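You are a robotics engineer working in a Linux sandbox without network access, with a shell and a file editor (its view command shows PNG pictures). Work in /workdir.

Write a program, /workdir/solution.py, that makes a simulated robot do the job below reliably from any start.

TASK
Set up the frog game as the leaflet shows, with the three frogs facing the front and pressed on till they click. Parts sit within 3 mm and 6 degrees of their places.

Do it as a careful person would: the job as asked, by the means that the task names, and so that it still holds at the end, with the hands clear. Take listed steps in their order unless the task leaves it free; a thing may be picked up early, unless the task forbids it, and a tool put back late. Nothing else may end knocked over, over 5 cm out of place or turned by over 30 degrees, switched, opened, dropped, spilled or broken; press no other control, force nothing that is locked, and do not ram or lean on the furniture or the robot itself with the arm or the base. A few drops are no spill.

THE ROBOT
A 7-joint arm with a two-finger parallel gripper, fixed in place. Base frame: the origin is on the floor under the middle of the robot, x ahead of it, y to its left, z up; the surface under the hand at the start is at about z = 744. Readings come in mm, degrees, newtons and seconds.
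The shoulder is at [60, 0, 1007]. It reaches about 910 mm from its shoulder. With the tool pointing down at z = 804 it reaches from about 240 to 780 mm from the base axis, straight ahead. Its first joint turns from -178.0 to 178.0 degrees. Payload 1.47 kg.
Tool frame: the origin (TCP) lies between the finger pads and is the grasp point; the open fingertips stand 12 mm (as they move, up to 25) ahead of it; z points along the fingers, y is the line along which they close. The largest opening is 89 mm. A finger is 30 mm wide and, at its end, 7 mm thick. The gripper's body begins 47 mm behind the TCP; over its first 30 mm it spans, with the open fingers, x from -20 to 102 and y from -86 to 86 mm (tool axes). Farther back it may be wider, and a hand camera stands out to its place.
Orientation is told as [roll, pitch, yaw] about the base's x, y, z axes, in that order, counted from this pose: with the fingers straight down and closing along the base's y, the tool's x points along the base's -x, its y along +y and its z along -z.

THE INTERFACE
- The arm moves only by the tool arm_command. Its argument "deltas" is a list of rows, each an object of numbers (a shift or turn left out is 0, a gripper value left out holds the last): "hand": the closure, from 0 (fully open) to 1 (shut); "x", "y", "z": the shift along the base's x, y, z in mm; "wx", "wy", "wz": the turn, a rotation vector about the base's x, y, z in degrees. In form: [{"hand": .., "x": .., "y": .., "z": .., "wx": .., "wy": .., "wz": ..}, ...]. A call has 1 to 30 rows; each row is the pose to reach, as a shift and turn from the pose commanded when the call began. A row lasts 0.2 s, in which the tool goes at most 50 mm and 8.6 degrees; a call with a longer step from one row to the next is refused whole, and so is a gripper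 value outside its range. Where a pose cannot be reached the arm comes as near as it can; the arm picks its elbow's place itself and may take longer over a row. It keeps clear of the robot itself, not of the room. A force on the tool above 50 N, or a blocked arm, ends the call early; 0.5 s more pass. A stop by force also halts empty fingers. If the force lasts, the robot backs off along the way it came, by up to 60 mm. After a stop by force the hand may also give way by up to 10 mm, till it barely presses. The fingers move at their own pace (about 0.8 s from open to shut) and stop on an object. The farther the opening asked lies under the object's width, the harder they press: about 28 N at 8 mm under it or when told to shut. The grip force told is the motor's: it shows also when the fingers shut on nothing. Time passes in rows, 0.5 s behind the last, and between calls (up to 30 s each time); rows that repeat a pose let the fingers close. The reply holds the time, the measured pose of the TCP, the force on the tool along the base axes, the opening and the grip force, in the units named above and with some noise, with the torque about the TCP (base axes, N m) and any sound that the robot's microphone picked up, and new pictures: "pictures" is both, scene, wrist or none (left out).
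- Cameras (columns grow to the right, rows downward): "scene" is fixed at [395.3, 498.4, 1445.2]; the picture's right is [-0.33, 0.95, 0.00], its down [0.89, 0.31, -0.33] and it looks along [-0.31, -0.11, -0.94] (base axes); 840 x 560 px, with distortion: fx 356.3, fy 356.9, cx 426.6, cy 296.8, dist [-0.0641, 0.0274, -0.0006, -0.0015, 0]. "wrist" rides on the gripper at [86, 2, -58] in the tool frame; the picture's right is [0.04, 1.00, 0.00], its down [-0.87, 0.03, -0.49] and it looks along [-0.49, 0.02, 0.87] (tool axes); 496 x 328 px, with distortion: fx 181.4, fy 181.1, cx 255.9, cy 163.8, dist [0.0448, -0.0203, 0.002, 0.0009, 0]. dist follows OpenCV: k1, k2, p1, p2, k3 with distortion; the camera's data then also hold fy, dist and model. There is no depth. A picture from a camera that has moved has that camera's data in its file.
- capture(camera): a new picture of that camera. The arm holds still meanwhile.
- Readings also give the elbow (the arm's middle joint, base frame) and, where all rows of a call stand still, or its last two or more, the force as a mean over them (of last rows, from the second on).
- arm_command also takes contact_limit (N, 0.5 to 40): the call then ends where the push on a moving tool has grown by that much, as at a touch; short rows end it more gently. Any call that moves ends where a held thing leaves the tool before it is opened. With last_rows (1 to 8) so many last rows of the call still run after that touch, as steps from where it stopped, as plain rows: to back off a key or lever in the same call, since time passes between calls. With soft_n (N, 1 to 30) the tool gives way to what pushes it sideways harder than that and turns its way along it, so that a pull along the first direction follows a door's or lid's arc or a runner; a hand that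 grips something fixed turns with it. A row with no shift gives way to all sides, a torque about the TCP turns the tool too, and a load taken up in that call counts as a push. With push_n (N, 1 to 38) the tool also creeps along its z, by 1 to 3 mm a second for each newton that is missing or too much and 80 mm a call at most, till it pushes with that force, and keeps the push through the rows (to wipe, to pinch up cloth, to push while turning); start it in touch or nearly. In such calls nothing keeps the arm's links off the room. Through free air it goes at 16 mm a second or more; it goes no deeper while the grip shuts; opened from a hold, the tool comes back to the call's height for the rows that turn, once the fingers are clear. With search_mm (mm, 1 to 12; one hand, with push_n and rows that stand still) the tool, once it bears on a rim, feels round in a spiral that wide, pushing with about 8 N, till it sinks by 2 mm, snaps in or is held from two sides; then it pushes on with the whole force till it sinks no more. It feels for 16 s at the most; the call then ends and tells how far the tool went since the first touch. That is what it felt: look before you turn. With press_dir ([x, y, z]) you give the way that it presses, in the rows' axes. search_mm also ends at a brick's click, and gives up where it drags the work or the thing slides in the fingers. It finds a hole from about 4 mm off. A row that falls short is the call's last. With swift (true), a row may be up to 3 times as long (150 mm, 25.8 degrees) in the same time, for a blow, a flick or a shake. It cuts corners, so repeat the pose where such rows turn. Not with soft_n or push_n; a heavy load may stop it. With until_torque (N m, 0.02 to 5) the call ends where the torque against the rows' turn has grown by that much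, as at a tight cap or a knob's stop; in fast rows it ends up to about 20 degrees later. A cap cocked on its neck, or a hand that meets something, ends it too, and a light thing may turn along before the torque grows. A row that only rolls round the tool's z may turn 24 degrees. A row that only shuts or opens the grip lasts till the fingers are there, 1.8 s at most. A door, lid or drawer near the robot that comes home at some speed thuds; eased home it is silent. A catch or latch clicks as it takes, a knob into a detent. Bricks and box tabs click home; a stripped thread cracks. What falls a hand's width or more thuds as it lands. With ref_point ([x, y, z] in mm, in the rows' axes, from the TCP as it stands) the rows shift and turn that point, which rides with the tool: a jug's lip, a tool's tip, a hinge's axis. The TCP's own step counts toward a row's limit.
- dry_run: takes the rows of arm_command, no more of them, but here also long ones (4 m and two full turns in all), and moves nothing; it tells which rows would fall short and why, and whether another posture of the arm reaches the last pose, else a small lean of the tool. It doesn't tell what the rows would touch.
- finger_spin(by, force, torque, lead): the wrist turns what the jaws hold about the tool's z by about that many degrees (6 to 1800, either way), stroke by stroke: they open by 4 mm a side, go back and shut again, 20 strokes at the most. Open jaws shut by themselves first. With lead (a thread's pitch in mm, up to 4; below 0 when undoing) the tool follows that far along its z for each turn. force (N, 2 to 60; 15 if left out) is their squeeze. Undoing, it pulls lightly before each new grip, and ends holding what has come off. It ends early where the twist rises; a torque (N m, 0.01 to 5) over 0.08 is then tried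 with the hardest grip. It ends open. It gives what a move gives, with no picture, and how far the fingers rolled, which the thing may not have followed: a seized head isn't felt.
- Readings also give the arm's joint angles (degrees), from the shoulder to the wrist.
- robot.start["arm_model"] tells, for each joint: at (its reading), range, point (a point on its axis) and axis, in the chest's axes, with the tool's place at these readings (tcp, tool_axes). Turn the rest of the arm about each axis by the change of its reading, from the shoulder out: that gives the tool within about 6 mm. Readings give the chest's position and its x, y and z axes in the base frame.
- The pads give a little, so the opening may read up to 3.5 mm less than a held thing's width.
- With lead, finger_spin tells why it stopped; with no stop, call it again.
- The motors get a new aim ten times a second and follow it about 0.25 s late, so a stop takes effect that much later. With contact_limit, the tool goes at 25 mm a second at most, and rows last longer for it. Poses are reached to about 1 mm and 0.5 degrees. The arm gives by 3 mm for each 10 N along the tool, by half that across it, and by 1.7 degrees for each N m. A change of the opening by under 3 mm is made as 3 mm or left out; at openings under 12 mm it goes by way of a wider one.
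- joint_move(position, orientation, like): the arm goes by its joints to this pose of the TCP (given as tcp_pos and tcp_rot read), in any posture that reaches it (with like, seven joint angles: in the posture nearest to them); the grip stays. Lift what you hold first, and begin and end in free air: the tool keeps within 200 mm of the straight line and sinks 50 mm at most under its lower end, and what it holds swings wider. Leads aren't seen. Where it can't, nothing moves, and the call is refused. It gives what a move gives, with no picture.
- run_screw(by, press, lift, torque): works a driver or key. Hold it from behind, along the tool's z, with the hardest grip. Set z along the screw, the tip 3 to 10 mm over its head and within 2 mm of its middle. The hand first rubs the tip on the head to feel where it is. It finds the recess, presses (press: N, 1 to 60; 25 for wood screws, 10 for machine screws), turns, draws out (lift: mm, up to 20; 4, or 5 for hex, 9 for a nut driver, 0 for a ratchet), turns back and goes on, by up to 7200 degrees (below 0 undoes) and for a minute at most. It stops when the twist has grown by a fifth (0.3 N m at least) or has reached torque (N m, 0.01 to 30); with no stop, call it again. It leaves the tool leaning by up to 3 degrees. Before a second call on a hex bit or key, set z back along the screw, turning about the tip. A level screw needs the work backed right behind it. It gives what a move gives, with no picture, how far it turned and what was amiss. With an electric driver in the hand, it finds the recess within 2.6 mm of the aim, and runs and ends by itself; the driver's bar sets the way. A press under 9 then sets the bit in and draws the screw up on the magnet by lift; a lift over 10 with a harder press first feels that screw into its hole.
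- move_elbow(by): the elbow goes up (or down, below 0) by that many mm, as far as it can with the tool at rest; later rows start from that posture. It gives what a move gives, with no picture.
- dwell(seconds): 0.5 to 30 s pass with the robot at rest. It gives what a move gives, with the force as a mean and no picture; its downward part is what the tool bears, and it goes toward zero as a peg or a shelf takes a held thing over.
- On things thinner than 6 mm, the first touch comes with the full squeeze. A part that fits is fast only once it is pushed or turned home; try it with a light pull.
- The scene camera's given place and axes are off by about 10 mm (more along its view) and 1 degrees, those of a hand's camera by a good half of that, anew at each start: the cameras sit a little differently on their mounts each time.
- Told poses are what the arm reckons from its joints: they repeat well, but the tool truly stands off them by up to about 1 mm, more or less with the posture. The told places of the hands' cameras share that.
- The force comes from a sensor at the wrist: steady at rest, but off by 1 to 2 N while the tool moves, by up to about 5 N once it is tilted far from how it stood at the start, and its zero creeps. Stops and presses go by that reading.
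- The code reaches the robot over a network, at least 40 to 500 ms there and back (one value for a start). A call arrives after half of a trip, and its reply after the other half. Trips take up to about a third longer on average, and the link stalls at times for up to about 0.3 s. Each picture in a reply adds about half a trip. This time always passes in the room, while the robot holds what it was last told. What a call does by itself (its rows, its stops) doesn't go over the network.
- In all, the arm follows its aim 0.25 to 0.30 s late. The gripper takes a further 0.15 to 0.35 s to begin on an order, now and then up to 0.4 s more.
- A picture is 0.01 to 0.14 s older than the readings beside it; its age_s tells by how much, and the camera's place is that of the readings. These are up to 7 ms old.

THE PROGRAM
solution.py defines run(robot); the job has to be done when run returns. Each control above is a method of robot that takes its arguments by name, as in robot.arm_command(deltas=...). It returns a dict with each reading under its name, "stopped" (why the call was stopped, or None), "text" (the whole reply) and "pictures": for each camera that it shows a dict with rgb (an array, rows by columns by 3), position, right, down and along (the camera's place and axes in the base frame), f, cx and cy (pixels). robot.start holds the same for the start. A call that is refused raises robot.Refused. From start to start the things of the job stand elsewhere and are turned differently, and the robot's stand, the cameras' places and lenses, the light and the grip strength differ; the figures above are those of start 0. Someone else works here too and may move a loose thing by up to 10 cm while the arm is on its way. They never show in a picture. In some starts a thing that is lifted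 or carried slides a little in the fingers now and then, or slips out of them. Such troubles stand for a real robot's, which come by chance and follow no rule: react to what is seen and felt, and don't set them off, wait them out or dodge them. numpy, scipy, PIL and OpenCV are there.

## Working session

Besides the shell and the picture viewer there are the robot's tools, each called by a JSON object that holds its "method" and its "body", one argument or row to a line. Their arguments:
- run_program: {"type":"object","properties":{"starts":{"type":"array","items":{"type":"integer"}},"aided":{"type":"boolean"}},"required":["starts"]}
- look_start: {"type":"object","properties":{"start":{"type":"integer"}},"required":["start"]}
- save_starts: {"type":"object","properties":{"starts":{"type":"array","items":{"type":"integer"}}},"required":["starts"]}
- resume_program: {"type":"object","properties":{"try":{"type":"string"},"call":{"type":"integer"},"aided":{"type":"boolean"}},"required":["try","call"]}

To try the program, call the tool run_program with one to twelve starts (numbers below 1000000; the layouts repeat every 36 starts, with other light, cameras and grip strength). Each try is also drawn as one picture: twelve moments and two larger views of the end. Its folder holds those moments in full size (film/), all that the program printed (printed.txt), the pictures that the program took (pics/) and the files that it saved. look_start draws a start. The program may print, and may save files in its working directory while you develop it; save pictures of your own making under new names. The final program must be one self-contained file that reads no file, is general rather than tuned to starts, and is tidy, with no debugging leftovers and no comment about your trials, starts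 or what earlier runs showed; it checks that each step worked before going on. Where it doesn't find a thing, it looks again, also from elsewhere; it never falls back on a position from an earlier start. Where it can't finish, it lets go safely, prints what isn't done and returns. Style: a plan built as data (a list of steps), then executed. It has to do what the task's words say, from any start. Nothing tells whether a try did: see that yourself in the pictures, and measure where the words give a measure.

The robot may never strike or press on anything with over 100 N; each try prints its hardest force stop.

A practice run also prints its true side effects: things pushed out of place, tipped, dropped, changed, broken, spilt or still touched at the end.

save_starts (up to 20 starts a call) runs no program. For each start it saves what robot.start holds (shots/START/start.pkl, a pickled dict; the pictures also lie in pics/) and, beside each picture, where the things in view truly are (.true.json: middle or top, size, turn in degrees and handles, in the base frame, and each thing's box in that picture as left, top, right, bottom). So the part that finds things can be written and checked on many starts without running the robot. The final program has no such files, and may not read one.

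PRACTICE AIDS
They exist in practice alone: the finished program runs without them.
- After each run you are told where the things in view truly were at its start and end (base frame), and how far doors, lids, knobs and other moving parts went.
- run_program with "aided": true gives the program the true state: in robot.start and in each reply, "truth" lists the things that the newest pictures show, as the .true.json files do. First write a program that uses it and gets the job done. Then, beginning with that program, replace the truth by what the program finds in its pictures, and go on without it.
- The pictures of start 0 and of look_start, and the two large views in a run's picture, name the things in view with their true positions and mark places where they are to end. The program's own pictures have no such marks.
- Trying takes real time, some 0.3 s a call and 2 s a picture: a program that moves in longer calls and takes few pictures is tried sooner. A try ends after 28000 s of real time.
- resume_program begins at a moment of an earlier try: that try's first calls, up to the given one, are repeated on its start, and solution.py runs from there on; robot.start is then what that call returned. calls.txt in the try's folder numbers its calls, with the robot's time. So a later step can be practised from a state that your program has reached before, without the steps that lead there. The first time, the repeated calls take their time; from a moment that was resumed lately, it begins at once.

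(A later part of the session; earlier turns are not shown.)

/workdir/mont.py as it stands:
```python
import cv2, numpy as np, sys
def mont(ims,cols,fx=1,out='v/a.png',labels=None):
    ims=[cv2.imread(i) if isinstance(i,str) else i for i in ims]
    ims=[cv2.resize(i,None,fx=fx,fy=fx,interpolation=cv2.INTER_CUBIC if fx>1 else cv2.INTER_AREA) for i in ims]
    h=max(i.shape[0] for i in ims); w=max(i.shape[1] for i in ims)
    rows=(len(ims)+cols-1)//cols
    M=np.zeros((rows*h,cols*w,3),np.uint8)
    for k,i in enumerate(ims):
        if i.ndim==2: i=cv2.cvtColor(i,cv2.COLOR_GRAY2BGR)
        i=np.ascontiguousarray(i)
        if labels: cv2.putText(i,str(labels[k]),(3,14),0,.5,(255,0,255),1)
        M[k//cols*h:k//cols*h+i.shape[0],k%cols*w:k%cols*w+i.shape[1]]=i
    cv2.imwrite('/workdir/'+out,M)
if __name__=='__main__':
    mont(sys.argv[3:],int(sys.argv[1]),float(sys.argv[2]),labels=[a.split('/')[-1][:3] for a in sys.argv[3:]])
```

{"method": "run_program", "body": {
  "starts": [181,182,183,184,186,189,190,192,193,196,198,201],
  "aided": true
}}

```text
start 181: the program ran to its end; ended at 1098 s after 426 calls; force stops 0; side effects: none; picture: runs/027_start181/film.png
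truly, at the start (base frame, mm): yellow back board middle [139.0, 611.0, 814.0], turned -135.0 degrees; blue side board middle [102.0, 650.0, 796.0], turned 45.0 degrees; blue side board middle [64.0, 689.0, 796.0], turned 45.0 degrees; red paddle wheel middle [336.0, 192.0, 762.0], turned -175.0 degrees; white arch middle [498.0, 155.0, 783.0], turned 147.0 degrees; white arch middle [522.0, 192.0, 783.0], turned 147.0 degrees; gold throwing ring middle [250.0, 271.0, 754.0], turned -119.0 degrees; gold throwing ring middle [415.0, 148.0, 754.0], turned 166.0 degrees; silver throwing ring middle [643.0, 144.0, 754.0], turned 80.0 degrees; silver throwing ring middle [709.0, 244.0, 754.0], turned 88.0 degrees; large gold frog middle [578.0, 366.0, 778.0], turned 143.0 degrees; small green frog middle [557.0, 302.0, 771.0], turned 124.0 degrees; small green frog middle [604.0, 236.0, 765.0], turned -29.0 degrees; frog game base middle [314.0, 431.0, 798.0], turned -38.0 degrees; slotted board holder middle [101.0, 649.0, 758.0], turned -45.0 degrees
truly, at the end (base frame, mm): yellow back board middle [372.0, 504.0, 861.0], turned -38.0 degrees; blue side board middle [427.0, 355.0, 842.0], turned 52.0 degrees; blue side board middle [213.0, 521.0, 842.0], turned 52.0 degrees; red paddle wheel middle [290.0, 400.0, 838.0], turned -38.0 degrees; white arch middle [244.0, 453.0, 830.0], turned -38.0 degrees; white arch middle [354.0, 368.0, 830.0], turned 142.0 degrees; gold throwing ring middle [178.0, 424.0, 828.0], turned 120.0 degrees; gold throwing ring middle [178.0, 425.0, 819.0], turned -137.0 degrees; silver throwing ring middle [342.0, 296.0, 819.0], turned 118.0 degrees; silver throwing ring middle [341.0, 296.0, 828.0], turned 124.0 degrees; large gold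 frog middle [340.0, 463.0, 843.0], turned -36.0 degrees; small green frog middle [282.0, 513.0, 837.0], turned -37.0 degrees; small green frog middle [402.0, 419.0, 837.0], turned -38.0 degrees; frog game base middle [313.0, 429.0, 798.0], turned -38.0 degrees; arch holder middle [510.0, 173.0, 758.0], turned -33.0 degrees
paddle wheel in its cradle: the hand was held up (stopped in row 2: the force on the tool changed by as much as was asked)
The game is set up.

start 182: the program ran to its end; ended at 1051 s after 443 calls; force stops 0; side effects: none; picture: runs/027_start182/film.png
truly, at the start (base frame, mm): yellow back board middle [130.0, 623.0, 799.0], turned -133.0 degrees; blue side board middle [92.0, 660.0, 781.0], turned 47.0 degrees; blue side board middle [52.0, 697.0, 781.0], turned 47.0 degrees; red paddle wheel middle [415.0, 489.0, 747.0], turned -13.0 degrees; white arch middle [397.0, 96.0, 768.0], turned 153.0 degrees; white arch middle [417.0, 136.0, 768.0], turned 153.0 degrees; gold throwing ring middle [459.0, 246.0, 738.0], turned -52.0 degrees; gold throwing ring middle [542.0, 168.0, 738.0], turned -89.0 degrees; silver throwing ring middle [455.0, 172.0, 738.0], turned -84.0 degrees; silver throwing ring middle [495.0, 52.0, 738.0], turned 24.0 degrees; large gold frog middle [492.0, 339.0, 763.0], turned -54.0 degrees; small green frog middle [643.0, 287.0, 756.0], turned -47.0 degrees; small green frog middle [603.0, -13.0, 750.0], turned 12.0 degrees; frog game base middle [275.0, 421.0, 783.0], turned -51.0 degrees; slotted board holder middle [91.0, 659.0, 743.0], turned -43.0 degrees
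truly, at the end (base frame, mm): yellow back board middle [348.0, 481.0, 846.0], turned -51.0 degrees; blue side board middle [370.0, 323.0, 827.0], turned 39.0 degrees; blue side board middle [198.0, 532.0, 827.0], turned 39.0 degrees; red paddle wheel middle [246.0, 397.0, 823.0], turned -51.0 degrees; white arch middle [213.0, 459.0, 815.0], turned -51.0 degrees; white arch middle [301.0, 352.0, 815.0], turned -50.0 degrees; gold throwing ring middle [142.0, 446.0, 813.0], turned -26.0 degrees; gold throwing ring middle [141.0, 446.0, 803.0], turned -23.0 degrees; silver throwing ring middle [274.0, 285.0, 813.0], turned -89.0 degrees; silver throwing ring middle [274.0, 286.0, 803.0], turned 65.0 degrees; large gold frog middle [308.0, 448.0, 828.0], turned -51.0 degrees; small green frog middle [263.0, 509.0, 821.0], turned -52.0 degrees; small green frog middle [360.0, 391.0, 821.0], turned -51.0 degrees; frog game base middle [275.0, 420.0, 783.0], turned -51.0 degrees; slotted board holder middle [91.0, 659.0, 743.0], turned -43.0 degrees
paddle wheel in its cradle: the paddle wheel has moved
The game is set up.

start 183: the program ran to its end; ended at 1112 s after 457 calls; force stops 0; side effects: none; picture: runs/027_start183/film.png
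truly, at the start (base frame, mm): yellow back board middle [202.0, 576.0, 816.0], turned -140.0 degrees; blue side board middle [168.0, 620.0, 796.0], turned 40.0 degrees; blue side board middle [132.0, 663.0, 796.0], turned 40.0 degrees; red paddle wheel middle [307.0, 311.0, 761.0], turned 31.0 degrees; white arch middle [563.0, 212.0, 783.0], turned 142.0 degrees; white arch middle [592.0, 249.0, 783.0], turned 142.0 degrees; gold throwing ring middle [475.0, 103.0, 752.0], turned 105.0 degrees; gold throwing ring middle [213.0, 407.0, 752.0], turned 140.0 degrees; silver throwing ring middle [566.0, 69.0, 752.0], turned -76.0 degrees; silver throwing ring middle [578.0, 325.0, 752.0], turned -30.0 degrees; large gold frog middle [667.0, 409.0, 778.0], turned -68.0 degrees; small green frog middle [728.0, 269.0, 764.0], turned -129.0 degrees; small green frog middle [597.0, 124.0, 764.0], turned 37.0 degrees; frog game base middle [407.0, 448.0, 799.0], turned -46.0 degrees
truly, at the end (base frame, mm): yellow back board middle [478.0, 516.0, 864.0], turned -46.0 degrees; blue side board middle [513.0, 354.0, 844.0], turned 44.0 degrees; blue side board middle [317.0, 558.0, 844.0], turned 44.0 degrees; red paddle wheel middle [379.0, 421.0, 840.0], turned -46.0 degrees; white arch middle [339.0, 484.0, 831.0], turned -46.0 degrees; white arch middle [440.0, 379.0, 831.0], turned -46.0 degrees; gold throwing ring middle [266.0, 463.0, 830.0], turned 7.0 degrees; silver throwing ring middle [417.0, 306.0, 820.0], turned -45.0 degrees; silver throwing ring middle [416.0, 307.0, 830.0], turned 78.0 degrees; large gold frog middle [439.0, 479.0, 845.0], turned -46.0 degrees; small green frog middle [387.0, 539.0, 839.0], turned -46.0 degrees; small green frog middle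 [497.0, 425.0, 839.0], turned -46.0 degrees; frog game base middle [407.0, 448.0, 799.0], turned -46.0 degrees; slotted board holder middle [166.0, 619.0, 757.0], turned -50.0 degrees
The game is set up.

start 184: the program ran to its end; ended at 1194 s after 483 calls; force stops 0; side effects: none; picture: runs/027_start184/film.png
truly, at the start (base frame, mm): yellow back board middle [45.0, 592.0, 805.0], turned -147.0 degrees; blue side board middle [16.0, 639.0, 786.0], turned 33.0 degrees; blue side board middle [-14.0, 686.0, 786.0], turned 33.0 degrees; red paddle wheel middle [438.0, 109.0, 751.0], turned -84.0 degrees; white arch middle [395.0, 225.0, 773.0], turned 93.0 degrees; white arch middle [441.0, 228.0, 773.0], turned 93.0 degrees; gold throwing ring middle [563.0, 295.0, 742.0], turned 68.0 degrees; gold throwing ring middle [112.0, 361.0, 742.0], turned 81.0 degrees; silver throwing ring middle [584.0, 116.0, 742.0], turned 37.0 degrees; silver throwing ring middle [516.0, 237.0, 742.0], turned 21.0 degrees; large gold frog middle [410.0, 358.0, 760.0], turned 155.0 degrees; small green frog middle [486.0, 289.0, 760.0], turned -67.0 degrees; small green frog middle [659.0, 327.0, 760.0], turned -37.0 degrees; arch holder middle [418.0, 226.0, 747.0], turned -86.0 degrees; frog game base middle [235.0, 473.0, 788.0], turned -48.0 degrees
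truly, at the end (base frame, mm): yellow back board middle [307.0, 538.0, 852.0], turned -48.0 degrees; blue side board middle [149.0, 584.0, 833.0], turned 42.0 degrees; blue side board middle [336.0, 377.0, 833.0], turned 42.0 degrees; red paddle wheel middle [206.0, 447.0, 829.0], turned 132.0 degrees; white arch middle [169.0, 510.0, 820.0], turned 132.0 degrees; white arch middle [265.0, 404.0, 820.0], turned 132.0 degrees; gold throwing ring middle [96.0, 493.0, 809.0], turned 130.0 degrees; gold throwing ring middle [96.0, 492.0, 819.0], turned -28.0 degrees; silver throwing ring middle [240.0, 334.0, 809.0], turned 83.0 degrees; silver throwing ring middle [240.0, 333.0, 819.0], turned 51.0 degrees; large gold frog middle [267.0, 502.0, 834.0], turned -48.0 degrees; small green frog middle [218.0, 563.0, 827.0], turned -48.0 degrees; small green frog middle [323.0, 447.0, 827.0], turned -48.0 degrees; frog game base middle [235.0, 473.0, 788.0], turned -48.0 degrees; arch holder middle [417.0, 226.0, 747.0], turned -86.0 degrees
green frog on the left: the green frog has moved
green frog on the left: it slipped out of the fingers
The game is set up.

start 186: the program ran to its end; ended at 1003 s after 431 calls; force stops 0; side effects: none; picture: runs/027_start186/film.png
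truly, at the start (base frame, mm): yellow back board middle [196.0, 553.0, 797.0], turned -135.0 degrees; blue side board middle [159.0, 593.0, 778.0], turned 45.0 degrees; blue side board middle [121.0, 632.0, 778.0], turned 45.0 degrees; red paddle wheel middle [442.0, 259.0, 744.0], turned -11.0 degrees; white arch middle [615.0, 225.0, 766.0], turned 163.0 degrees; white arch middle [628.0, 268.0, 766.0], turned 163.0 degrees; gold throwing ring middle [789.0, 402.0, 736.0], turned -142.0 degrees; gold throwing ring middle [713.0, 137.0, 736.0], turned -68.0 degrees; silver throwing ring middle [638.0, 98.0, 736.0], turned -141.0 degrees; silver throwing ring middle [461.0, 206.0, 736.0], turned 43.0 degrees; large gold frog middle [685.0, 326.0, 760.0], turned -53.0 degrees; small green frog middle [705.0, 462.0, 747.0], turned 102.0 degrees; small green frog middle [582.0, 380.0, 754.0], turned 23.0 degrees
truly, at the end (base frame, mm): yellow back board middle [458.0, 563.0, 844.0], turned 149.0 degrees; blue side board middle [531.0, 420.0, 825.0], turned 59.0 degrees; blue side board middle [297.0, 562.0, 825.0], turned 59.0 degrees; red paddle wheel middle [389.0, 449.0, 821.0], turned -31.0 degrees; white arch middle [336.0, 498.0, 812.0], turned -32.0 degrees; white arch middle [456.0, 425.0, 812.0], turned 149.0 degrees; gold throwing ring middle [273.0, 461.0, 811.0], turned -157.0 degrees; gold throwing ring middle [274.0, 461.0, 801.0], turned -20.0 degrees; silver throwing ring middle [453.0, 353.0, 801.0], turned -107.0 degrees; silver throwing ring middle [453.0, 352.0, 811.0], turned 56.0 degrees; large gold frog middle [431.0, 518.0, 826.0], turned -31.0 degrees; small green frog middle [499.0, 482.0, 819.0], turned -32.0 degrees; small green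 frog middle [367.0, 562.0, 819.0], turned -32.0 degrees; frog game base middle [408.0, 481.0, 781.0], turned -31.0 degrees; slotted board holder middle [158.0, 592.0, 740.0], turned -45.0 degrees
The game is set up.

start 189: the program crashed; ended at 103 s after 40 calls; force stops 0; side effects: none; picture: runs/027_start189/film.png
truly, at the start (base frame, mm): yellow back board middle [147.0, 559.0, 810.0], turned -138.0 degrees; blue side board middle [111.0, 603.0, 790.0], turned 42.0 degrees; blue side board middle [72.0, 646.0, 790.0], turned 42.0 degrees; red paddle wheel middle [682.0, 49.0, 754.0], turned 32.0 degrees; white arch middle [558.0, 190.0, 777.0], turned 96.0 degrees; white arch middle [605.0, 195.0, 777.0], turned 96.0 degrees; gold throwing ring middle [459.0, 130.0, 745.0], turned -94.0 degrees; gold throwing ring middle [668.0, 252.0, 745.0], turned -172.0 degrees; silver throwing ring middle [528.0, 66.0, 745.0], turned -123.0 degrees; silver throwing ring middle [462.0, 180.0, 745.0], turned -139.0 degrees; large gold frog middle [544.0, 338.0, 762.0], turned -179.0 degrees; small green frog middle [664.0, 318.0, 764.0], turned -25.0 degrees; small green frog middle [721.0, 149.0, 757.0], turned -9.0 degrees
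truly, at the end (base frame, mm): yellow back board middle [147.0, 559.0, 810.0], turned -138.0 degrees; blue side board middle [111.0, 603.0, 790.0], turned 42.0 degrees; blue side board middle [72.0, 646.0, 790.0], turned 42.0 degrees; red paddle wheel middle [682.0, 49.0, 754.0], turned 32.0 degrees; white arch middle [558.0, 190.0, 777.0], turned 96.0 degrees; white arch middle [605.0, 195.0, 777.0], turned 96.0 degrees; gold throwing ring middle [459.0, 130.0, 745.0], turned -94.0 degrees; gold throwing ring middle [668.0, 252.0, 745.0], turned -172.0 degrees; silver throwing ring middle [528.0, 66.0, 745.0], turned -123.0 degrees; silver throwing ring middle [462.0, 180.0, 745.0], turned -139.0 degrees; large gold frog middle [544.0, 338.0, 762.0], turned -179.0 degrees; small green frog middle [664.0, 318.0, 764.0], turned -25.0 degrees; small green frog middle [721.0, 149.0, 757.0], turned -9.0 degrees; slotted board holder middle [109.0, 602.0, 750.0], turned -48.0 degrees; frog game base middle [343.0, 436.0, 793.0], turned -43.0 degrees; leaflet middle [455.0, 727.0, 884.0], turned -53.0 degrees
Traceback (most recent call last):
  File "solution.py", line 1910, in run
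    try: _run(_R)
         ~~~~^^^^
  File "solution.py", line 1754, in run
    game.get_bearings()
    ~~~~~~~~~~~~~~~~~^^
  File "solution.py", line 1900, in <lambda>
    orig=getattr(cls,name); setattr(cls,name,lambda s,*a,**k:f(functools.partial(orig,s),s,*a,**k))
                                                             ~^^^^^^^^^^^^^^^^^^^^^^^^^^^^^^^^^^^^
  File "<string>", line 5, in _
  File "solution.py", line 1402, in get_bearings
    self.planner.scene = self.scene = Scene(base, scale, views)
                                      ~~~~~^^^^^^^^^^^^^^^^^^^^
  File "solution.py", line 808, in __init__
    self.top = cv2.fillConvexPoly(np.zeros_like(bare), cv2.convexHull(cv2.findNonZero(bare)), 1)
                                                       ~~~~~~~~~~~~~~^^^^^^^^^^^^^^^^^^^^^^^
cv2.error: OpenCV(4.12.0) /io/opencv/modules/imgproc/src/convhull.cpp:143: error: (-215:Assertion failed) total >= 0 && (depth == CV_32F || depth == CV_32S) in function 'convexHull'

start 190: the program ran to its end; ended at 1043 s after 443 calls; force stops 0; side effects: none; picture: runs/027_start190/film.png
truly, at the start (base frame, mm): yellow back board middle [59.0, 613.0, 819.0], turned -138.0 degrees; blue side board middle [21.0, 657.0, 799.0], turned 42.0 degrees; blue side board middle [-18.0, 700.0, 799.0], turned 42.0 degrees; red paddle wheel middle [253.0, 292.0, 763.0], turned -110.0 degrees; white arch middle [522.0, 217.0, 786.0], turned 151.0 degrees; white arch middle [545.0, 259.0, 786.0], turned 151.0 degrees; gold throwing ring middle [379.0, 200.0, 754.0], turned -167.0 degrees; gold throwing ring middle [581.0, 149.0, 754.0], turned 131.0 degrees; silver throwing ring middle [445.0, 250.0, 754.0], turned 58.0 degrees; silver throwing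 ring middle [581.0, 401.0, 754.0], turned 50.0 degrees; large gold frog middle [484.0, 353.0, 780.0], turned -61.0 degrees; small green frog middle [661.0, 370.0, 773.0], turned -75.0 degrees; small green frog middle [729.0, 339.0, 766.0], turned 11.0 degrees; frog game base middle [294.0, 468.0, 802.0], turned -27.0 degrees; slotted board holder middle [20.0, 656.0, 759.0], turned -48.0 degrees
truly, at the end (base frame, mm): yellow back board middle [341.0, 559.0, 869.0], turned -27.0 degrees; blue side board middle [170.0, 546.0, 849.0], turned 63.0 degrees; blue side board middle [429.0, 412.0, 849.0], turned 62.0 degrees; red paddle wheel middle [276.0, 432.0, 844.0], turned 153.0 degrees; white arch middle [216.0, 480.0, 835.0], turned -27.0 degrees; white arch middle [349.0, 411.0, 835.0], turned 152.0 degrees; gold throwing ring middle [152.0, 436.0, 833.0], turned -117.0 degrees; gold throwing ring middle [152.0, 437.0, 823.0], turned -115.0 degrees; silver throwing ring middle [351.0, 334.0, 833.0], turned 137.0 degrees; silver throwing ring middle [350.0, 333.0, 823.0], turned 67.0 degrees; large gold frog middle [315.0, 509.0, 850.0], turned -27.0 degrees; small green frog middle [245.0, 550.0, 843.0], turned -28.0 degrees; small green frog middle [390.0, 475.0, 843.0], turned -28.0 degrees; frog game base middle [294.0, 468.0, 802.0], turned -27.0 degrees; arch holder middle [533.0, 238.0, 759.0], turned -28.0 degrees
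The game is set up.

start 192: the program ran to its end; ended at 1260 s after 491 calls; force stops 0; side effects: none; picture: runs/027_start192/film.png
truly, at the start (base frame, mm): yellow back board middle [469.0, 140.0, 803.0], turned 164.0 degrees; blue side board middle [503.0, 249.0, 784.0], turned -16.0 degrees; red paddle wheel middle [392.0, -347.0, 748.0], turned 169.0 degrees; white arch middle [302.0, -504.0, 770.0], turned 73.0 degrees; white arch middle [347.0, -517.0, 770.0], turned 73.0 degrees; gold throwing ring middle [325.0, -633.0, 739.0], turned 177.0 degrees; gold throwing ring middle [278.0, -112.0, 739.0], turned 97.0 degrees; silver throwing ring middle [652.0, -124.0, 739.0], turned 134.0 degrees; silver throwing ring middle [602.0, -499.0, 739.0], turned 27.0 degrees; large gold frog middle [511.0, -447.0, 757.0], turned -149.0 degrees; small green frog middle [510.0, -539.0, 751.0], turned -7.0 degrees; small green frog middle [426.0, -502.0, 751.0], turned 16.0 degrees; frog game base middle [474.0, -147.0, 786.0], turned -112.0 degrees; leaflet middle [805.0, -148.0, 869.0], turned -97.0 degrees; slotted board holder middle [485.0, 195.0, 744.0], turned -106.0 degrees
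truly, at the end (base frame, mm): yellow back board middle [567.0, -185.0, 853.0], turned -112.0 degrees; blue side board middle [430.0, -285.0, 833.0], turned -22.0 degrees; blue side board middle [539.0, -18.0, 833.0], turned -22.0 degrees; red paddle wheel middle [437.0, -131.0, 829.0], turned -112.0 degrees; white arch middle [479.0, -69.0, 820.0], turned -112.0 degrees; white arch middle [423.0, -206.0, 820.0], turned 68.0 degrees; gold throwing ring middle [429.0, -9.0, 808.0], turned -115.0 degrees; gold throwing ring middle [429.0, -10.0, 818.0], turned -167.0 degrees; silver throwing ring middle [347.0, -215.0, 818.0], turned 172.0 degrees; silver throwing ring middle [347.0, -215.0, 808.0], turned 112.0 degrees; large gold frog middle [516.0, -164.0, 834.0], turned -112.0 degrees; small green frog middle [551.0, -91.0, 827.0], turned -112.0 degrees; small green frog middle [490.0, -241.0, 827.0], turned -112.0 degrees; frog game base middle [474.0, -147.0, 786.0], turned -112.0 degrees; leaflet middle [805.0, -148.0, 869.0], turned -97.0 degrees
The game is set up.

start 193: the program ran to its end; ended at 1523 s after 546 calls; force stops 0; side effects: none; picture: runs/027_start193/film.png
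truly, at the start (base frame, mm): yellow back board middle [217.0, 589.0, 818.0], turned -126.0 degrees; blue side board middle [173.0, 623.0, 799.0], turned 54.0 degrees; blue side board middle [128.0, 656.0, 799.0], turned 54.0 degrees; red paddle wheel middle [504.0, 113.0, 764.0], turned -60.0 degrees; white arch middle [583.0, 110.0, 786.0], turned 146.0 degrees; white arch middle [609.0, 148.0, 786.0], turned 146.0 degrees; gold throwing ring middle [642.0, 229.0, 755.0], turned -58.0 degrees; gold throwing ring middle [715.0, 81.0, 755.0], turned -41.0 degrees; silver throwing ring middle [304.0, 276.0, 755.0], turned -45.0 degrees; silver throwing ring middle [414.0, 162.0, 755.0], turned 12.0 degrees; large gold frog middle [584.0, 285.0, 771.0], turned 31.0 degrees; small green frog middle [636.0, 331.0, 773.0], turned -39.0 degrees; small green frog middle [749.0, 218.0, 767.0], turned 95.0 degrees; slotted board holder middle [172.0, 621.0, 760.0], turned -36.0 degrees; frog game base middle [406.0, 415.0, 801.0], turned -44.0 degrees
truly, at the end (base frame, mm): yellow back board middle [474.0, 485.0, 866.0], turned -44.0 degrees; blue side board middle [515.0, 324.0, 847.0], turned 46.0 degrees; blue side board middle [312.0, 521.0, 847.0], turned 46.0 degrees; red paddle wheel middle [378.0, 387.0, 843.0], turned 136.0 degrees; white arch middle [337.0, 447.0, 834.0], turned -44.0 degrees; white arch middle [441.0, 347.0, 834.0], turned 136.0 degrees; gold throwing ring middle [265.0, 425.0, 822.0], turned -20.0 degrees; gold throwing ring middle [265.0, 425.0, 832.0], turned 9.0 degrees; silver throwing ring middle [420.0, 274.0, 832.0], turned 162.0 degrees; silver throwing ring middle [421.0, 274.0, 822.0], turned 119.0 degrees; large gold frog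 middle [437.0, 446.0, 848.0], turned -44.0 degrees; small green frog middle [383.0, 505.0, 841.0], turned -44.0 degrees; small green frog middle [497.0, 394.0, 841.0], turned -44.0 degrees; frog game base middle [406.0, 414.0, 801.0], turned -44.0 degrees; arch holder middle [596.0, 129.0, 760.0], turned -34.0 degrees
gold frog in the middle: it slipped out of the fingers
gold frog in the middle: it slipped out of the fingers
The game is set up.

start 196: the program ran to its end; ended at 1578 s after 650 calls; force stops 0; side effects: none; picture: runs/027_start196/film.png
truly, at the start (base frame, mm): yellow back board middle [285.0, 515.0, 817.0], turned -130.0 degrees; blue side board middle [244.0, 552.0, 797.0], turned 50.0 degrees; blue side board middle [201.0, 588.0, 797.0], turned 50.0 degrees; red paddle wheel middle [668.0, 65.0, 762.0], turned -146.0 degrees; white arch middle [525.0, -40.0, 784.0], turned 138.0 degrees; white arch middle [556.0, -6.0, 784.0], turned 138.0 degrees; gold throwing ring middle [744.0, 64.0, 754.0], turned 103.0 degrees; gold throwing ring middle [325.0, 152.0, 754.0], turned 154.0 degrees; silver throwing ring middle [582.0, 119.0, 754.0], turned 133.0 degrees; silver throwing ring middle [387.0, 17.0, 754.0], turned -139.0 degrees; large gold frog middle [672.0, 192.0, 769.0], turned -60.0 degrees; small green frog middle [688.0, 15.0, 772.0], turned -74.0 degrees; small green frog middle [749.0, -3.0, 765.0], turned -97.0 degrees; frog game base middle [410.0, 276.0, 800.0], turned -32.0 degrees; slotted board holder middle [243.0, 551.0, 758.0], turned -40.0 degrees; leaflet middle [707.0, 415.0, 890.0], turned -46.0 degrees
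truly, at the end (base frame, mm): yellow back board middle [458.0, 356.0, 865.0], turned 148.0 degrees; blue side board middle [532.0, 209.0, 846.0], turned 58.0 degrees; blue side board middle [292.0, 356.0, 846.0], turned 58.0 degrees; red paddle wheel middle [387.0, 239.0, 841.0], turned 148.0 degrees; white arch middle [332.0, 290.0, 833.0], turned 148.0 degrees; white arch middle [455.0, 214.0, 833.0], turned 148.0 degrees; gold throwing ring middle [266.0, 252.0, 821.0], turned 147.0 degrees; gold throwing ring middle [267.0, 253.0, 831.0], turned -27.0 degrees; silver throwing ring middle [450.0, 139.0, 821.0], turned 155.0 degrees; silver throwing ring middle [450.0, 138.0, 831.0], turned -126.0 degrees; large gold frog middle [429.0, 310.0, 846.0], turned -31.0 degrees; small green frog middle [364.0, 356.0, 840.0], turned -32.0 degrees; small green frog middle [499.0, 273.0, 840.0], turned -32.0 degrees; frog game base middle [406.0, 273.0, 800.0], turned -32.0 degrees; leaflet middle [707.0, 415.0, 890.0], turned -46.0 degrees; slotted board holder middle [243.0, 550.0, 758.0], turned -40.0 degrees
gold frog in the middle: it slipped out of the fingers
gold frog in the middle: the gold frog has shifted in the fingers
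side board on the right: it slipped out of the fingers
The game is set up.

start 198: the program ran to its end; ended at 946 s after 406 calls; force stops 0; side effects: none; picture: runs/027_start198/film.png
truly, at the start (base frame, mm): yellow back board middle [231.0, 566.0, 811.0], turned -126.0 degrees; blue side board middle [187.0, 600.0, 792.0], turned 54.0 degrees; blue side board middle [141.0, 633.0, 792.0], turned 54.0 degrees; red paddle wheel middle [589.0, 31.0, 756.0], turned 41.0 degrees; white arch middle [651.0, 109.0, 778.0], turned 152.0 degrees; white arch middle [673.0, 150.0, 778.0], turned 152.0 degrees; gold throwing ring middle [520.0, 106.0, 747.0], turned 103.0 degrees; gold throwing ring middle [768.0, 22.0, 747.0], turned -150.0 degrees; silver throwing ring middle [804.0, 109.0, 747.0], turned -41.0 degrees; silver throwing ring middle [725.0, 278.0, 747.0], turned 37.0 degrees; large gold frog middle [788.0, 267.0, 773.0], turned 70.0 degrees; small green frog middle [622.0, 280.0, 766.0], turned 147.0 degrees; small green frog middle [680.0, 234.0, 766.0], turned 34.0 degrees; frog game base middle [423.0, 347.0, 794.0], turned -77.0 degrees; slotted board holder middle [186.0, 599.0, 752.0], turned -36.0 degrees
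truly, at the end (base frame, mm): yellow back board middle [519.0, 369.0, 859.0], turned -77.0 degrees; blue side board middle [465.0, 212.0, 840.0], turned 13.0 degrees; blue side board middle [402.0, 488.0, 840.0], turned 13.0 degrees; red paddle wheel middle [385.0, 338.0, 836.0], turned -77.0 degrees; white arch middle [415.0, 270.0, 827.0], turned -77.0 degrees; white arch middle [383.0, 412.0, 827.0], turned -77.0 degrees; gold throwing ring middle [310.0, 433.0, 815.0], turned 147.0 degrees; gold throwing ring middle [310.0, 433.0, 825.0], turned -86.0 degrees; silver throwing ring middle [359.0, 220.0, 825.0], turned 53.0 degrees; silver throwing ring middle [359.0, 221.0, 815.0], turned 118.0 degrees; large gold frog middle [466.0, 357.0, 841.0], turned -77.0 degrees; small green frog middle [488.0, 280.0, 834.0], turned -77.0 degrees; small green frog middle [453.0, 435.0, 834.0], turned -77.0 degrees; frog game base middle [423.0, 347.0, 794.0], turned -77.0 degrees
The game is set up.

start 201: the program ran to its end; ended at 1479 s after 581 calls; force stops 0; side effects: none; picture: runs/027_start201/film.png
truly, at the start (base frame, mm): yellow back board middle [248.0, 573.0, 809.0], turned -116.0 degrees; blue side board middle [197.0, 600.0, 790.0], turned 64.0 degrees; blue side board middle [145.0, 626.0, 790.0], turned 64.0 degrees; red paddle wheel middle [430.0, 139.0, 753.0], turned -57.0 degrees; white arch middle [606.0, 125.0, 776.0], turned 125.0 degrees; white arch middle [645.0, 152.0, 776.0], turned 125.0 degrees; gold throwing ring middle [770.0, 78.0, 744.0], turned -172.0 degrees; gold throwing ring middle [234.0, 355.0, 744.0], turned -106.0 degrees; silver throwing ring middle [671.0, -2.0, 744.0], turned 144.0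 degrees; silver throwing ring middle [566.0, 55.0, 744.0], turned -169.0 degrees; large gold frog middle [750.0, 258.0, 762.0], turned 30.0 degrees; small green frog middle [604.0, 246.0, 763.0], turned -101.0 degrees; small green frog middle [827.0, 283.0, 756.0], turned 114.0 degrees; frog game base middle [433.0, 415.0, 792.0], turned -66.0 degrees; arch holder middle [626.0, 138.0, 749.0], turned -55.0 degrees
truly, at the end (base frame, mm): yellow back board middle [526.0, 456.0, 859.0], turned -66.0 degrees; blue side board middle [502.0, 286.0, 839.0], turned 24.0 degrees; blue side board middle [386.0, 553.0, 839.0], turned 24.0 degrees; red paddle wheel middle [396.0, 399.0, 835.0], turned 114.0 degrees; white arch middle [380.0, 474.0, 826.0], turned -66.0 degrees; white arch middle [440.0, 337.0, 826.0], turned -66.0 degrees; gold throwing ring middle [303.0, 480.0, 824.0], turned 161.0 degrees; silver throwing ring middle [393.0, 275.0, 814.0], turned -176.0 degrees; silver throwing ring middle [393.0, 275.0, 824.0], turned -142.0 degrees; large gold frog middle [475.0, 433.0, 840.0], turned -66.0 degrees; small green frog middle [447.0, 510.0, 833.0], turned -66.0 degrees; small green frog middle [512.0, 360.0, 833.0], turned -67.0 degrees; frog game base middle [433.0, 415.0, 792.0], turned -66.0 degrees; slotted board holder middle [196.0, 598.0, 749.0], turned -26.0 degrees
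paddle wheel in its cradle: the hand was held up (stopped in row 2: the force on the tool changed by as much as was asked)
lower gold ring on the left post: it slipped out of the fingers
side board on the left: it slipped out of the fingers
The game is set up.
```

```bash
cd /workdir && cat src/50_scene.py && cat pm.py | head -20 && cat runs/027_start189/dev.txt | head -5 | cut -c1-200
```

```text
# ---------------------------------------------------------------- what is on the table

SLACK = 5  # pegs, posts and slots set a part's place; one that is farther than this from its seat has not gone in


class Scene:
    """The table, the base and the things found so far."""

    def __init__(self, base, scale, views):
        self.scale = scale
        self.base = Thing(BASE.scaled(scale), base)
        self.things = [self.base]
        self.placed = {}   # the things that are in their places, by step
        self.vacated = []  # poses that parts are known to have left
        self.shapes = {step.shape: step.shape.scaled(scale) for step in PLAN}
        self.table = base[2, 3] - DECK * scale
        self.grid = ground_grid(np.r_[base[:2, 3], self.table], 760)

        def pixels_at(points):
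            points = apply(base, points * scale)
            return np.vstack([sample(view.rgb, view.project(points)[None])[0, view.shows(points, self.base.solids)] for view in views])

        pixels = np.vstack([view.rgb[::3, ::3].reshape(-1, 3) for view in views])
        pixels = pixels[pixels.max(1) < 250]
        white = np.median(pixels[pixels.min(1) >= np.percentile(pixels.min(1), 97)], axis=0)
        self.palette = Palette(white, pixels_at(patch((-210, 210, 40), (-140, 180, 30), -DECK)), pixels_at(patch((-130, 130, 20), (0, 90, 8), 0)))
        bare = cv2.morphologyEx(np.uint8(self.footprints(views) < 0), cv2.MORPH_OPEN, np.ones((7, 7)))
        self.top = cv2.fillConvexPoly(np.zeros_like(bare), cv2.convexHull(cv2.findNonZero(bare)), 1)
        self.inset = cv2.distanceTransform(self.top, cv2.DIST_L2, 5) * CELL
        for view in views:
            self.study(view)

    def footprints(self, views):
        """A map of the table's plane: -1 where some picture shows it bare, 1 where none does, 0 where none shows it."""
        seen = np.array([view.shows(self.grid, self.obstacles()) for view in views])
        bare = np.array([sample(self.palette.rate(view.rgb, "table", self.palette.distances), view.project(self.grid)) > 0.9 for view in views])
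        return seen.any(0) - 2.0 * (seen & bare).any(0)

    def on_map(self, chart, points):
        return sample(chart, (points[..., :2] - self.grid[0, 0, :2]) / CELL)

    def study(self, view):
        """Rates a picture's pixels for the things' colours against what lies behind them; pale ones only count over the table."""
        rays = view.rays()
        wood, trimmings = (silhouette(view, Thing(shape.scaled(self.scale), self.base.pose)) for shape in (BODY, TRIMMINGS))
        grounds = {"maple": sum((silhouette(view, thing) for thing in self.holders), 0 * wood), "wood": wood}
        rivals = set(self.palette.distances) - set(grounds)
        for colour in set(self.palette.distances) - {"table"}:
            view.evidence[colour] = self.palette.rate(view.rgb, colour, rivals)
            for ground, mask in grounds.items():
                np.copyto(view.evidence[colour], self.palette.rate(view.rgb, colour, rivals | {ground}), where=grown(mask, 2) > 0)
        for colour in ("gold", "pale"):
            view.evidence[colour] *= 1 - grown(trimmings, 1)
        view.evidence["pale"] *= view.enlarged(self.on_map(self.top, view.eye + rays * (self.table - view.eye[2]) / np.minimum(rays[..., 2:], -0.01)))

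    def forget(self, thing):
        self.things.remove(thing)
        self.vacated.append(thing.pose)

    def others(self, *things):
        return [thing for thing in self.things if thing not in things]

    def obstacles(self, *apart_from):
        return joined([thing.solids for thing in self.others(*apart_from)])

    @property
    def holders(self):
        return [thing for thing in self.things if thing.slots]

    @property
    def platforms(self):
        return [self.base] + self.holders

    def with_load(self, platform):
        return [thing for thing in self.things if platform.is_under(thing.centre)]

    def carry(self, platform, to):
        """Slides the base or a holder over the table, with all that is on it. Returns that move."""
        change = pose(np.r_[to[:2, 3], platform.pose[2, 3]], turn(Z, heading(to[:, 0]))) @ inverse(platform.pose)
        for thing in self.with_load(platform):
            thing.pose = change @ thing.pose
        return change

    def ground(self, points):
        """The height of the table, the base or the holder under each point."""
        return self.table + sum(np.ptp(thing.shape.blocks[0, :, 2]) * thing.is_under(points) for thing in self.platforms)

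    def find_leaflet(self, views):
        """The leaflet stands behind the base and faces the robot."""
        footprints = self.footprints(views)
        pale = np.max([sample(view.evidence["pale"], view.project(self.grid)) * view.shows(self.grid) for view in views], axis=0)
        paper = np.where(footprints > 0, cv2.blur(pale * (footprints > 0), (21, 21)), footprints)
        _, foot = best_placement(self.grid, [paper], [[rect(0, 0, 420, 46)]], heading(self.base.centre) + np.arange(-150, -30, 3))
        shapes = [LEAFLET.scaled(k) for k in np.arange(0.95, 1.16, 0.02)]
        sighting = Sighting(LEAFLET, foot[:3, 3] + 30 * Z, views, self.things, 6)
        fits = [sighting.fit(Thing(shape, foot @ next(shape.resting())), stiffness=UPRIGHT) for shape in shapes]
        return max(fits, key=lambda fit: sighting.support(fit[0])[1] + fit[1])[0]

    def find_holder(self, shape, contents, views):
        """Finds a holder by its footprint; what stands in its slots tells which way it is turned."""
        _, foot = best_placement(self.grid, [self.footprints(views) * self.top], [[rect(0, 0, *2 * shape.blocks[0, 1, :2])]], range(0, 180, 3))
        sighting = Sighting(shape, apply(foot, shape.centre), views, self.things, 6)
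        fits = [max((sighting.fit(Thing(shape, foot @ pose(shift, turn(Z, yaw))), False, UPRIGHT, 6) for shift in patch((-8, 8, 3), (-8, 8, 3), 0)),
                    key=lambda fit: fit[1]) for yaw in (0, 90)]
        return max(fits, key=lambda fit: 2 * fit[1] + max(sighting.fit(Thing(contents, slot), False, KNOWN)[1] for slot in fit[0].slots))

    def spots(self, shape, views, heights):
        """Places on a map of heights where the pictures agree on the shape's colour, each with its area."""
        points = np.dstack([self.grid[..., :2], heights])
        evidence = [sample(unexplained(view, shape.colour, self.things), view.project(points)) for view in views]
        likely = (np.max(evidence, axis=0) > 0.5) & (self.inset > 8)
        evidence = np.array([e[likely] * view.shows(points[likely], self.obstacles()) for e, view in zip(evidence, views)])
        likely[likely] = evidence.sum(0) > 0.3 + 0.35 * np.abs(evidence).sum(0)
        count, labels, stats, _ = cv2.connectedComponentsWithStats(cv2.morphologyEx(np.uint8(likely), cv2.MORPH_CLOSE, np.ones((3, 3))))
        areas = stats[:, cv2.CC_STAT_AREA] * CELL ** 2
        spots = []
        for label in sorted(range(1, count), key=lambda i: abs(np.log(areas[i] / shape.radius ** 2 / 1.8))):
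            if areas[label] > 6 * shape.radius:
                blurred = cv2.GaussianBlur(np.float32(labels == label), (0, 0), 0.7 * shape.radius / CELL)
                spots.append((points[blurred > 0.95 * blurred.max()].mean(0), areas[label]))
        return spots[:6]

    def slots_for(self, shape):
        return [slot for thing in self.things if thing.shape.name == shape.holder for slot in thing.slots]

    def vacant(self, slot):
        return all(apart(slot, thing.pose)[0] > 12 for thing in self.things)

    def plausible(self, thing):
        """Whether a part in this pose would lie on something and not inside anything."""
        points, (centres, axes, halves) = apply(thing.pose, thing.shape.points), self.obstacles(thing)
        depths = (halves - np.abs(np.einsum("pfi,fij->pfj", np.vstack([points, thing.centre])[:, None] - centres, axes))).min(-1)
        height = apply(thing.pose, thing.shape.corners)[:, 2].min() - self.table
        room = clearance(solids(thing.pose[None], thing.shape.blocks), (centres, axes, halves))[0]
        return depths.max() < 15 and points[:, 2].min() > self.table - 5 and min(height, room) < 6

    def hunt(self, shape, views, convincing, slot_credit=0):
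        """Finds things of a shape that aren't known yet, with their ratings, the most convincing first."""
        places = [(slot, slot_credit * all(apart(slot, left)[0] > 12 for left in self.vacated)) for slot in self.slots_for(shape)]
        places += [(self.goal(step), -0.1) for step in PLAN if shape.holder and self.shapes[step.shape] is shape]
        found = []
        for place, credit in places:
            if self.vacant(place):
                guesses = [Thing(shape, place @ pose(rot=rot)) for rot in EITHER_WAY]
                thing, rating = Sighting(shape, guesses[0].centre, views, self.things).identify(guesses, 0.5, rough=False, stiffness=KNOWN, leeway=4)
                found.append((thing, rating + credit))
        for guesswork, stiffness, doubt in ((self.at_rest, RESTING, 0), (self.askew, FREE, 0.12)):
            for spot, guesses in guesswork(shape, views):
                thing, rating = Sighting(shape, spot, views, self.things).identify(guesses, 0.3, stiffness=stiffness)
                thing.pose = max(shape.alike(thing.pose), key=lambda where: where[2, 2] - abs(where[2, 1]))
                found.append((thing, rating * self.plausible(thing) - doubt))
            if any(rating > convincing for _, rating in found):
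                break
        return sorted(found, key=lambda pair: -pair[1])

    def at_rest(self, shape, views):
        """Spots where a part may be, each with the ways it can lie on level ground."""
        rests, yaws = list(shape.resting()), range(0, 360 // sum(rot[2, 2] > 0.9 for rot in shape.likenesses), 15)
        for spot, _ in self.spots(shape, views, self.ground(self.grid) + min(apply(rest, shape.centre)[2] for rest in rests) + 3):
            yield spot, [Thing(shape, pose(np.r_[spot[:2], self.ground(spot)], turn(Z, yaw)) @ rest) for rest in rests for yaw in yaws]

    def askew(self, shape, views):
        """Spots at any height where a part may be, each with all the ways it can lie on or against other things."""
        ground, turns = self.ground(self.grid), list(Rotation.random(600, 0).as_matrix())
        turns += [turn(Z, yaw) @ rest[:3, :3] for rest in shape.resting() for yaw in range(0, 360, 15)]
        spots = [spot for height in range(8, 150, 14) for spot in self.spots(shape, views, np.maximum(self.table + height, ground + 4))]
        for _ in range(3):
            if spots:
                spot, _ = max(spots, key=lambda pair: pair[1])
                spots = [pair for pair in spots if np.linalg.norm((pair[0] - spot)[:2]) > shape.radius]
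                yield spot, [Thing(shape, pose(spot, rot) @ pose(-shape.centre)) for rot in turns]

    def loose(self, *shapes):
        return [thing for thing in self.others(*self.placed.values()) if thing.shape in shapes]

    def missing(self):
        """The shapes of the parts whose whereabouts are unknown, the largest first."""
        shapes = Counter(self.shapes[step.shape] for step in PLAN) - Counter(thing.shape for thing in self.things)
        return sorted(shapes.elements(), key=lambda shape: -shape.radius)

    def refit(self, thing, views):
        """The thing as the pictures show it close to its known pose, with a rating."""
        guesses, stiffness = [thing], KNOWN
        if thing.shape.spins and thing.centre[2] > self.base.centre[2] + 1.5 * thing.shape.raised:
            guesses = [Thing(thing.shape, thing.pose @ pose(rot=turn(X, spin))) for spin in (-22.5, 0, 22.5, 45)]
            stiffness = in_axes_of(thing.pose, SPINNING)
        return Sighting(thing.shape, thing.centre, views, self.others(thing)).identify(guesses, 0.6, rough=False, stiffness=stiffness, leeway=4)

    def follow_up(self, thing, views, credit):
        """Brings a loose part's pose up to date, or forgets the part if the pictures don't show it."""
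        seen, rating = self.refit(thing, views)
        found = [(seen, rating + credit)]
        self.forget(thing)
        convincing = 0.65 if len(thing.shape.rests) > 4 or thing.pose[2, 2] < 0.9 else 0.45
        if rating + credit < convincing:
            found += self.hunt(thing.shape, views, convincing)
        seen, rating = max(found, key=lambda pair: (pair[1] > 0.25, pair[1] - apart(pair[0].pose, thing.pose)[0] / 400))
        if rating <= 0.25:
            raise Trouble(f"the {thing.shape.name} is not where it was")
        thing.pose = seen.pose
        self.things.append(thing)

    def take_stock(self, views):
        """Forgets the things that are no longer where they were, and looks for all that are missing."""
        for thing in self.others(self.base, *self.placed.values()):
            if self.refit(thing, views)[1] < 0.3:
                self.things.remove(thing)
        known = [thing.shape.name for thing in self.things]
        if LEAFLET.name not in known:
            self.things.append(self.find_leaflet(views))
        for shape, contents in ((BOARD_HOLDER, SIDE_BOARD), (ARCH_HOLDER, ARCH)):
            if shape.name not in known:
                self.things.append(self.find_holder(shape.scaled(self.scale), self.shapes[contents], views)[0])
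        for view in views:
            self.study(view)
        for shape in self.missing():
            self.things += [thing for thing, rating in self.hunt(shape, views, 0.4, 0.2)[:1] if rating >= 0.2]

    def goal(self, step):
        return self.base.pose @ pose(step.place[:3, 3] * self.scale, step.place[:3, :3])

    def claim(self, step):
        """Tells whether a part is in the step's place, and counts it as placed from then on."""
        goal, limits = self.goal(step), (SLACK, 60 if step.shape.spins else 10)
        for thing, rot in itertools.product(self.loose(self.shapes[step.shape]), step.shape.likenesses):
            if step not in self.placed and np.all(np.less(apart(thing.pose @ pose(rot=rot), goal), limits)):
                thing.pose, self.placed[step] = goal, thing
        return step in self.placed

    def track_base(self, views, *in_the_way):
        """Refits the base. If it has moved, the parts on it go along. Returns that move."""
        sighting = Sighting(self.base.shape, self.base.centre + 5 * Z, views, self.others(self.base) + list(in_the_way))
        seen, agreement = sighting.fit(self.base, False, UPRIGHT, 5)
        if agreement < 0.5:
            seen, agreement = sighting.fit(Thing(self.base.shape, find_base(views[-1], self.base.centre[2])), False, UPRIGHT, 14)
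        if agreement < 0.5 or np.all(np.less(apart(seen.pose, self.base.pose), (1.5, 0.5))):
            return np.eye(4)
        return self.carry(self.base, seen.pose)


import sys
from mont import mont
from dev.files import *
F=files(rundir(sys.argv[1])); N=[max(c for c in F if c<=int(a)) for a in sys.argv[2:]]
mont([F[n] for n in N],min(3,len(N)),1,labels=N)
[40] Traceback (most recent call last):
  File "solution.py", line 1910, in run
    try: _run(_R)
         ~~~~^^^^
  File "solution.py", line 1754, in run
```

```bash
cd /workdir && cat dev/lib.py && cat dev/t_stock.py && ls runs/027_start189/pics | head -50 | tr '\n' ' '
```

```text
import glob,pickle,time,sys
import numpy as np
np.set_printoptions(precision=2,suppress=True,linewidth=190)
from mont import mont
for _f in sorted(glob.glob('/workdir/src/*.py')): exec(compile(open(_f).read(),_f,'exec'))
def logs(only=None):
    for f in sorted(glob.glob('/workdir/runs/01[23]_*/log.pkl')):
        n=int(f.split('start')[1][:3])
        if not only or n in only: yield n,pickle.load(open(f,'rb'))
def draw(view,things,fx=2,crop=None,obst=None,img=None,col=(255,0,255),at=None):
    im=view.rgb[...,::-1] if img is None else img
    im=cv2.resize(np.uint8(np.clip(im,0,255)),None,fx=fx,fy=fx,interpolation=cv2.INTER_CUBIC)
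    if im.ndim==2: im=cv2.cvtColor(im,cv2.COLOR_GRAY2BGR)
    for t in things:
        for u,v in view.project(apply(t.pose,outline(view,t,obst,1.)[0])):
            u,v=int(round((u+.5)*fx-.5)),int(round((v+.5)*fx-.5))
            if 0<=u<im.shape[1] and 0<=v<im.shape[0]: im[v,u]=col
    if crop:
        c=(view.project(things[0].centre if at is None else at).clip(0,np.array(view.rgb.shape[1::-1]))*fx).astype(int); r=int(crop*fx); im=cv2.copyMakeBorder(im,r,r,r,r,0)[c[1]:c[1]+2*r,c[0]:c[0]+2*r]
    return im
def calibrated(only=None):
    C=pickle.load(open('/workdir/dev/cal.pkl','rb'))
    for n,L in logs(only):
        base,s,m=C[n]; vs=[View(l['pic'],l['pose'],l['gap'],m) for l in L['log']]
        for v,l in zip(vs,L['log']): v.tag=l['tag']
        yield n,L,vs,base,s
KEY={'green frog':'green frog','gold frog':'gold frog','paddle wheel':'wheel','arch':'white arch','gold ring':'gold thr','silver ring':'silver thr','back board':'back board','side board':'side board','arch holder':'arch holder','leaflet':'leaflet','board holder':'board holder','base':'game base'}
def err(thing,truth):
    P=apply(thing.pose,thing.shape.corners if thing.shape.holder else thing.shape.points); c=[t for t in truth if KEY[thing.shape.name] in t['name']]
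    if not c: return '?'
    t=min(c,key=lambda t:np.linalg.norm(t['centre'][:2]-thing.centre[:2])); R=turn(Z,t['yaw']); Q=P@R; m=R@(Q.min(0)+Q.max(0))/2
    per=360//len(thing.shape.likenesses); tilt=np.degrees(np.arccos(np.clip(thing.pose[2,2],-1,1)))
    return 'd%.1f y%.0f t%.0f/%d'%(np.linalg.norm(m[:2]-t['centre'][:2]),(heading(thing.pose[:,0])-t['yaw']+per/2)%per-per/2 if tilt<45 and per>20 else 0,tilt,t.get('tilt',0))
from dev.files import *
ALL={s.name:s for s in [st.shape for st in PLAN]+[BASE,LEAFLET,ARCH_HOLDER,BOARD_HOLDER]}
class Rec:
    def __init__(s,name):
        s.d=rundir(name); s.F=files(s.d); R=pickle.load(open(s.d+'/rec.pkl','rb')); s.ev,s.log,s.start=R['ev'],R['log'],R['start']
        m=s.of('mount')[0]; s.mount,s.scale=m['mount'],m['scale']; e=s.of('stock')[0]; s.cache={}; s.sc=None
        s.sc=Scene(e['things'][0][2],s.scale,[s.view(n) for n in e['views']]); s.P=Planner(s.start); s.P.scene=s.sc; s.P.floor=s.sc.table
    def of(s,kind,n=None): return [e for e in s.ev if e['kind']==kind and n in (None,e['n'])]
    def view(s,n):
        if n not in s.cache:
            r=s.log[n-1][2]; v=s.cache[n]=View(dict(r['pictures']['wrist'],rgb=cv2.imread(s.F[n])[...,::-1]),r['tool'],r['gap'],s.mount); v.n=n; v.truth=r.get('truth')
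            if s.sc: s.sc.study(v)
        return s.cache[n]
    def thing(s,p):
        S=ALL[p[0]]; return Thing(s.sc.shapes.get(S) or S.scaled(p[1]/S.radius),p[2].copy())
    def at(s,e):
        s.sc.things=[s.thing(p) for p in e['things']]; s.sc.base=s.sc.things[0]; s.sc.placed={}
        for st in PLAN:
            if e['kind']!='follow_up': s.sc.claim(st)
        return s.sc,[s.view(n) for n in e['views']]
def check_route(P,t,tr):
    sc=P.scene; sc.things.remove(t); held=Thing(t.shape,inverse(tr.grip.pose)); a=shifted(tr.grip.on(tr.source),(t.shape.raised+20+24*(tr.grip.scoop is not None))*Z)
    try: P.route(a,P.kinematics.solve([a])[0][0],shifted(tr.destination@tr.grip.pose,44*Z),hand_blocks(tr.grip.width),held); r=''
    except NoWay: r='NOWAY'
    sc.things.append(t); return r
def chain(P,t):
    sc=P.scene; st=[s for s in PLAN if sc.shapes[s.shape] is t.shape and s not in sc.placed][0]; s=''; t0=time.time(); p0=t.pose; P.tried=[]
    for _ in range(5):
        tr=P.transfer(t,sc.goal(st)); s+=' %.0f'%tr.cost
        if np.isinf(tr.cost):
            try: a,b=P.stroke(t); s+=' drag %s'%(b[:2].round()); t.pose=shifted(t.pose,b); continue
            except Trouble: s+=' NO DRAG %d'%len(P.slides(t))
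            break
        ln=lambda T:np.degrees(np.arccos(min(1,-tr.grip.on(T)[2,2])))
        s+='xyz'[np.abs(tr.grip.pose[:3,1]).argmax()]+'S'*(tr.grip.scoop is not None)+'(%.0f>%.0f)'%(ln(tr.source),ln(tr.destination))+check_route(P,t,tr); t.pose=tr.destination
        if tr.final: break
    t.pose=p0; return s+' (%ds)'%(time.time()-t0)
def why(P,t,G):
    sc=P.scene
    for g in G:
        tool=g.on(t.pose); q,ok=P.kinematics.solve([tool]); B=hand_blocks(g.gap,g.width-2); s='   %d r%d %s %s'%(ok[0],np.hypot(tool[0,3]-60,tool[1,3]),g.pose[:3,3].round(),tool[:3,2].round(1))
        for o in sc.others(t):
            c=np.array([clearance(solids(tool[None],B[i:i+1]),o.solids)[0] for i in range(len(B))])
            if c.min()<2: s+=' %s b%d %.0f'%(o.shape.name,c.argmin(),c.min())
        print(s)
from dev.lib import *
def rep(n,sc,T,t0):
    E=[(t.shape.name,err(t,T)) for t in sc.things if t.shape.faces]
    print(n,[s.name for s in sc.missing()],[e for e in E if e[1]=='?' or float(e[1].split()[0][1:])>3.5],round(time.time()-t0),flush=True)
if sys.argv[1]=='old':
  for n,L,vs,base,s in calibrated():
    t0=time.time(); sc=Scene(base,s,vs); sc.take_stock(vs); rep(n,sc,L['truth'],t0)
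else:
  for d in sorted(glob.glob('runs/%s_*'%sys.argv[1])):
    R=Rec(sys.argv[1]+'/'+d.split('start')[1]); e=R.of('stock')[0]; sc,V=R.at(e); T=[t for v in V for t in v.truth if 'centre' in t]
    t0=time.time(); sc.take_stock(V); rep(d[-3:],sc,T,t0)
000_scene.json 000_scene.png 000_wrist.json 000_wrist.png 003_wrist.json 003_wrist.png 006_wrist.json 006_wrist.png 011_wrist.json 011_wrist.png 014_wrist.json 014_wrist.png 017_wrist.json 017_wrist.png 021_wrist.json 021_wrist.png 024_wrist.json 024_wrist.png 026_wrist.json 026_wrist.png 030_wrist.json 030_wrist.png 032_wrist.json 032_wrist.png 035_wrist.json 035_wrist.png 039_wrist.json 039_wrist.png 042_wrist.json 042_wrist.png 044_wrist.json 044_wrist.png 047_wrist.json 047_wrist.png 049_wrist.json 049_wrist.png 052_wrist.json 052_wrist.png 055_wrist.json 055_wrist.png 
```

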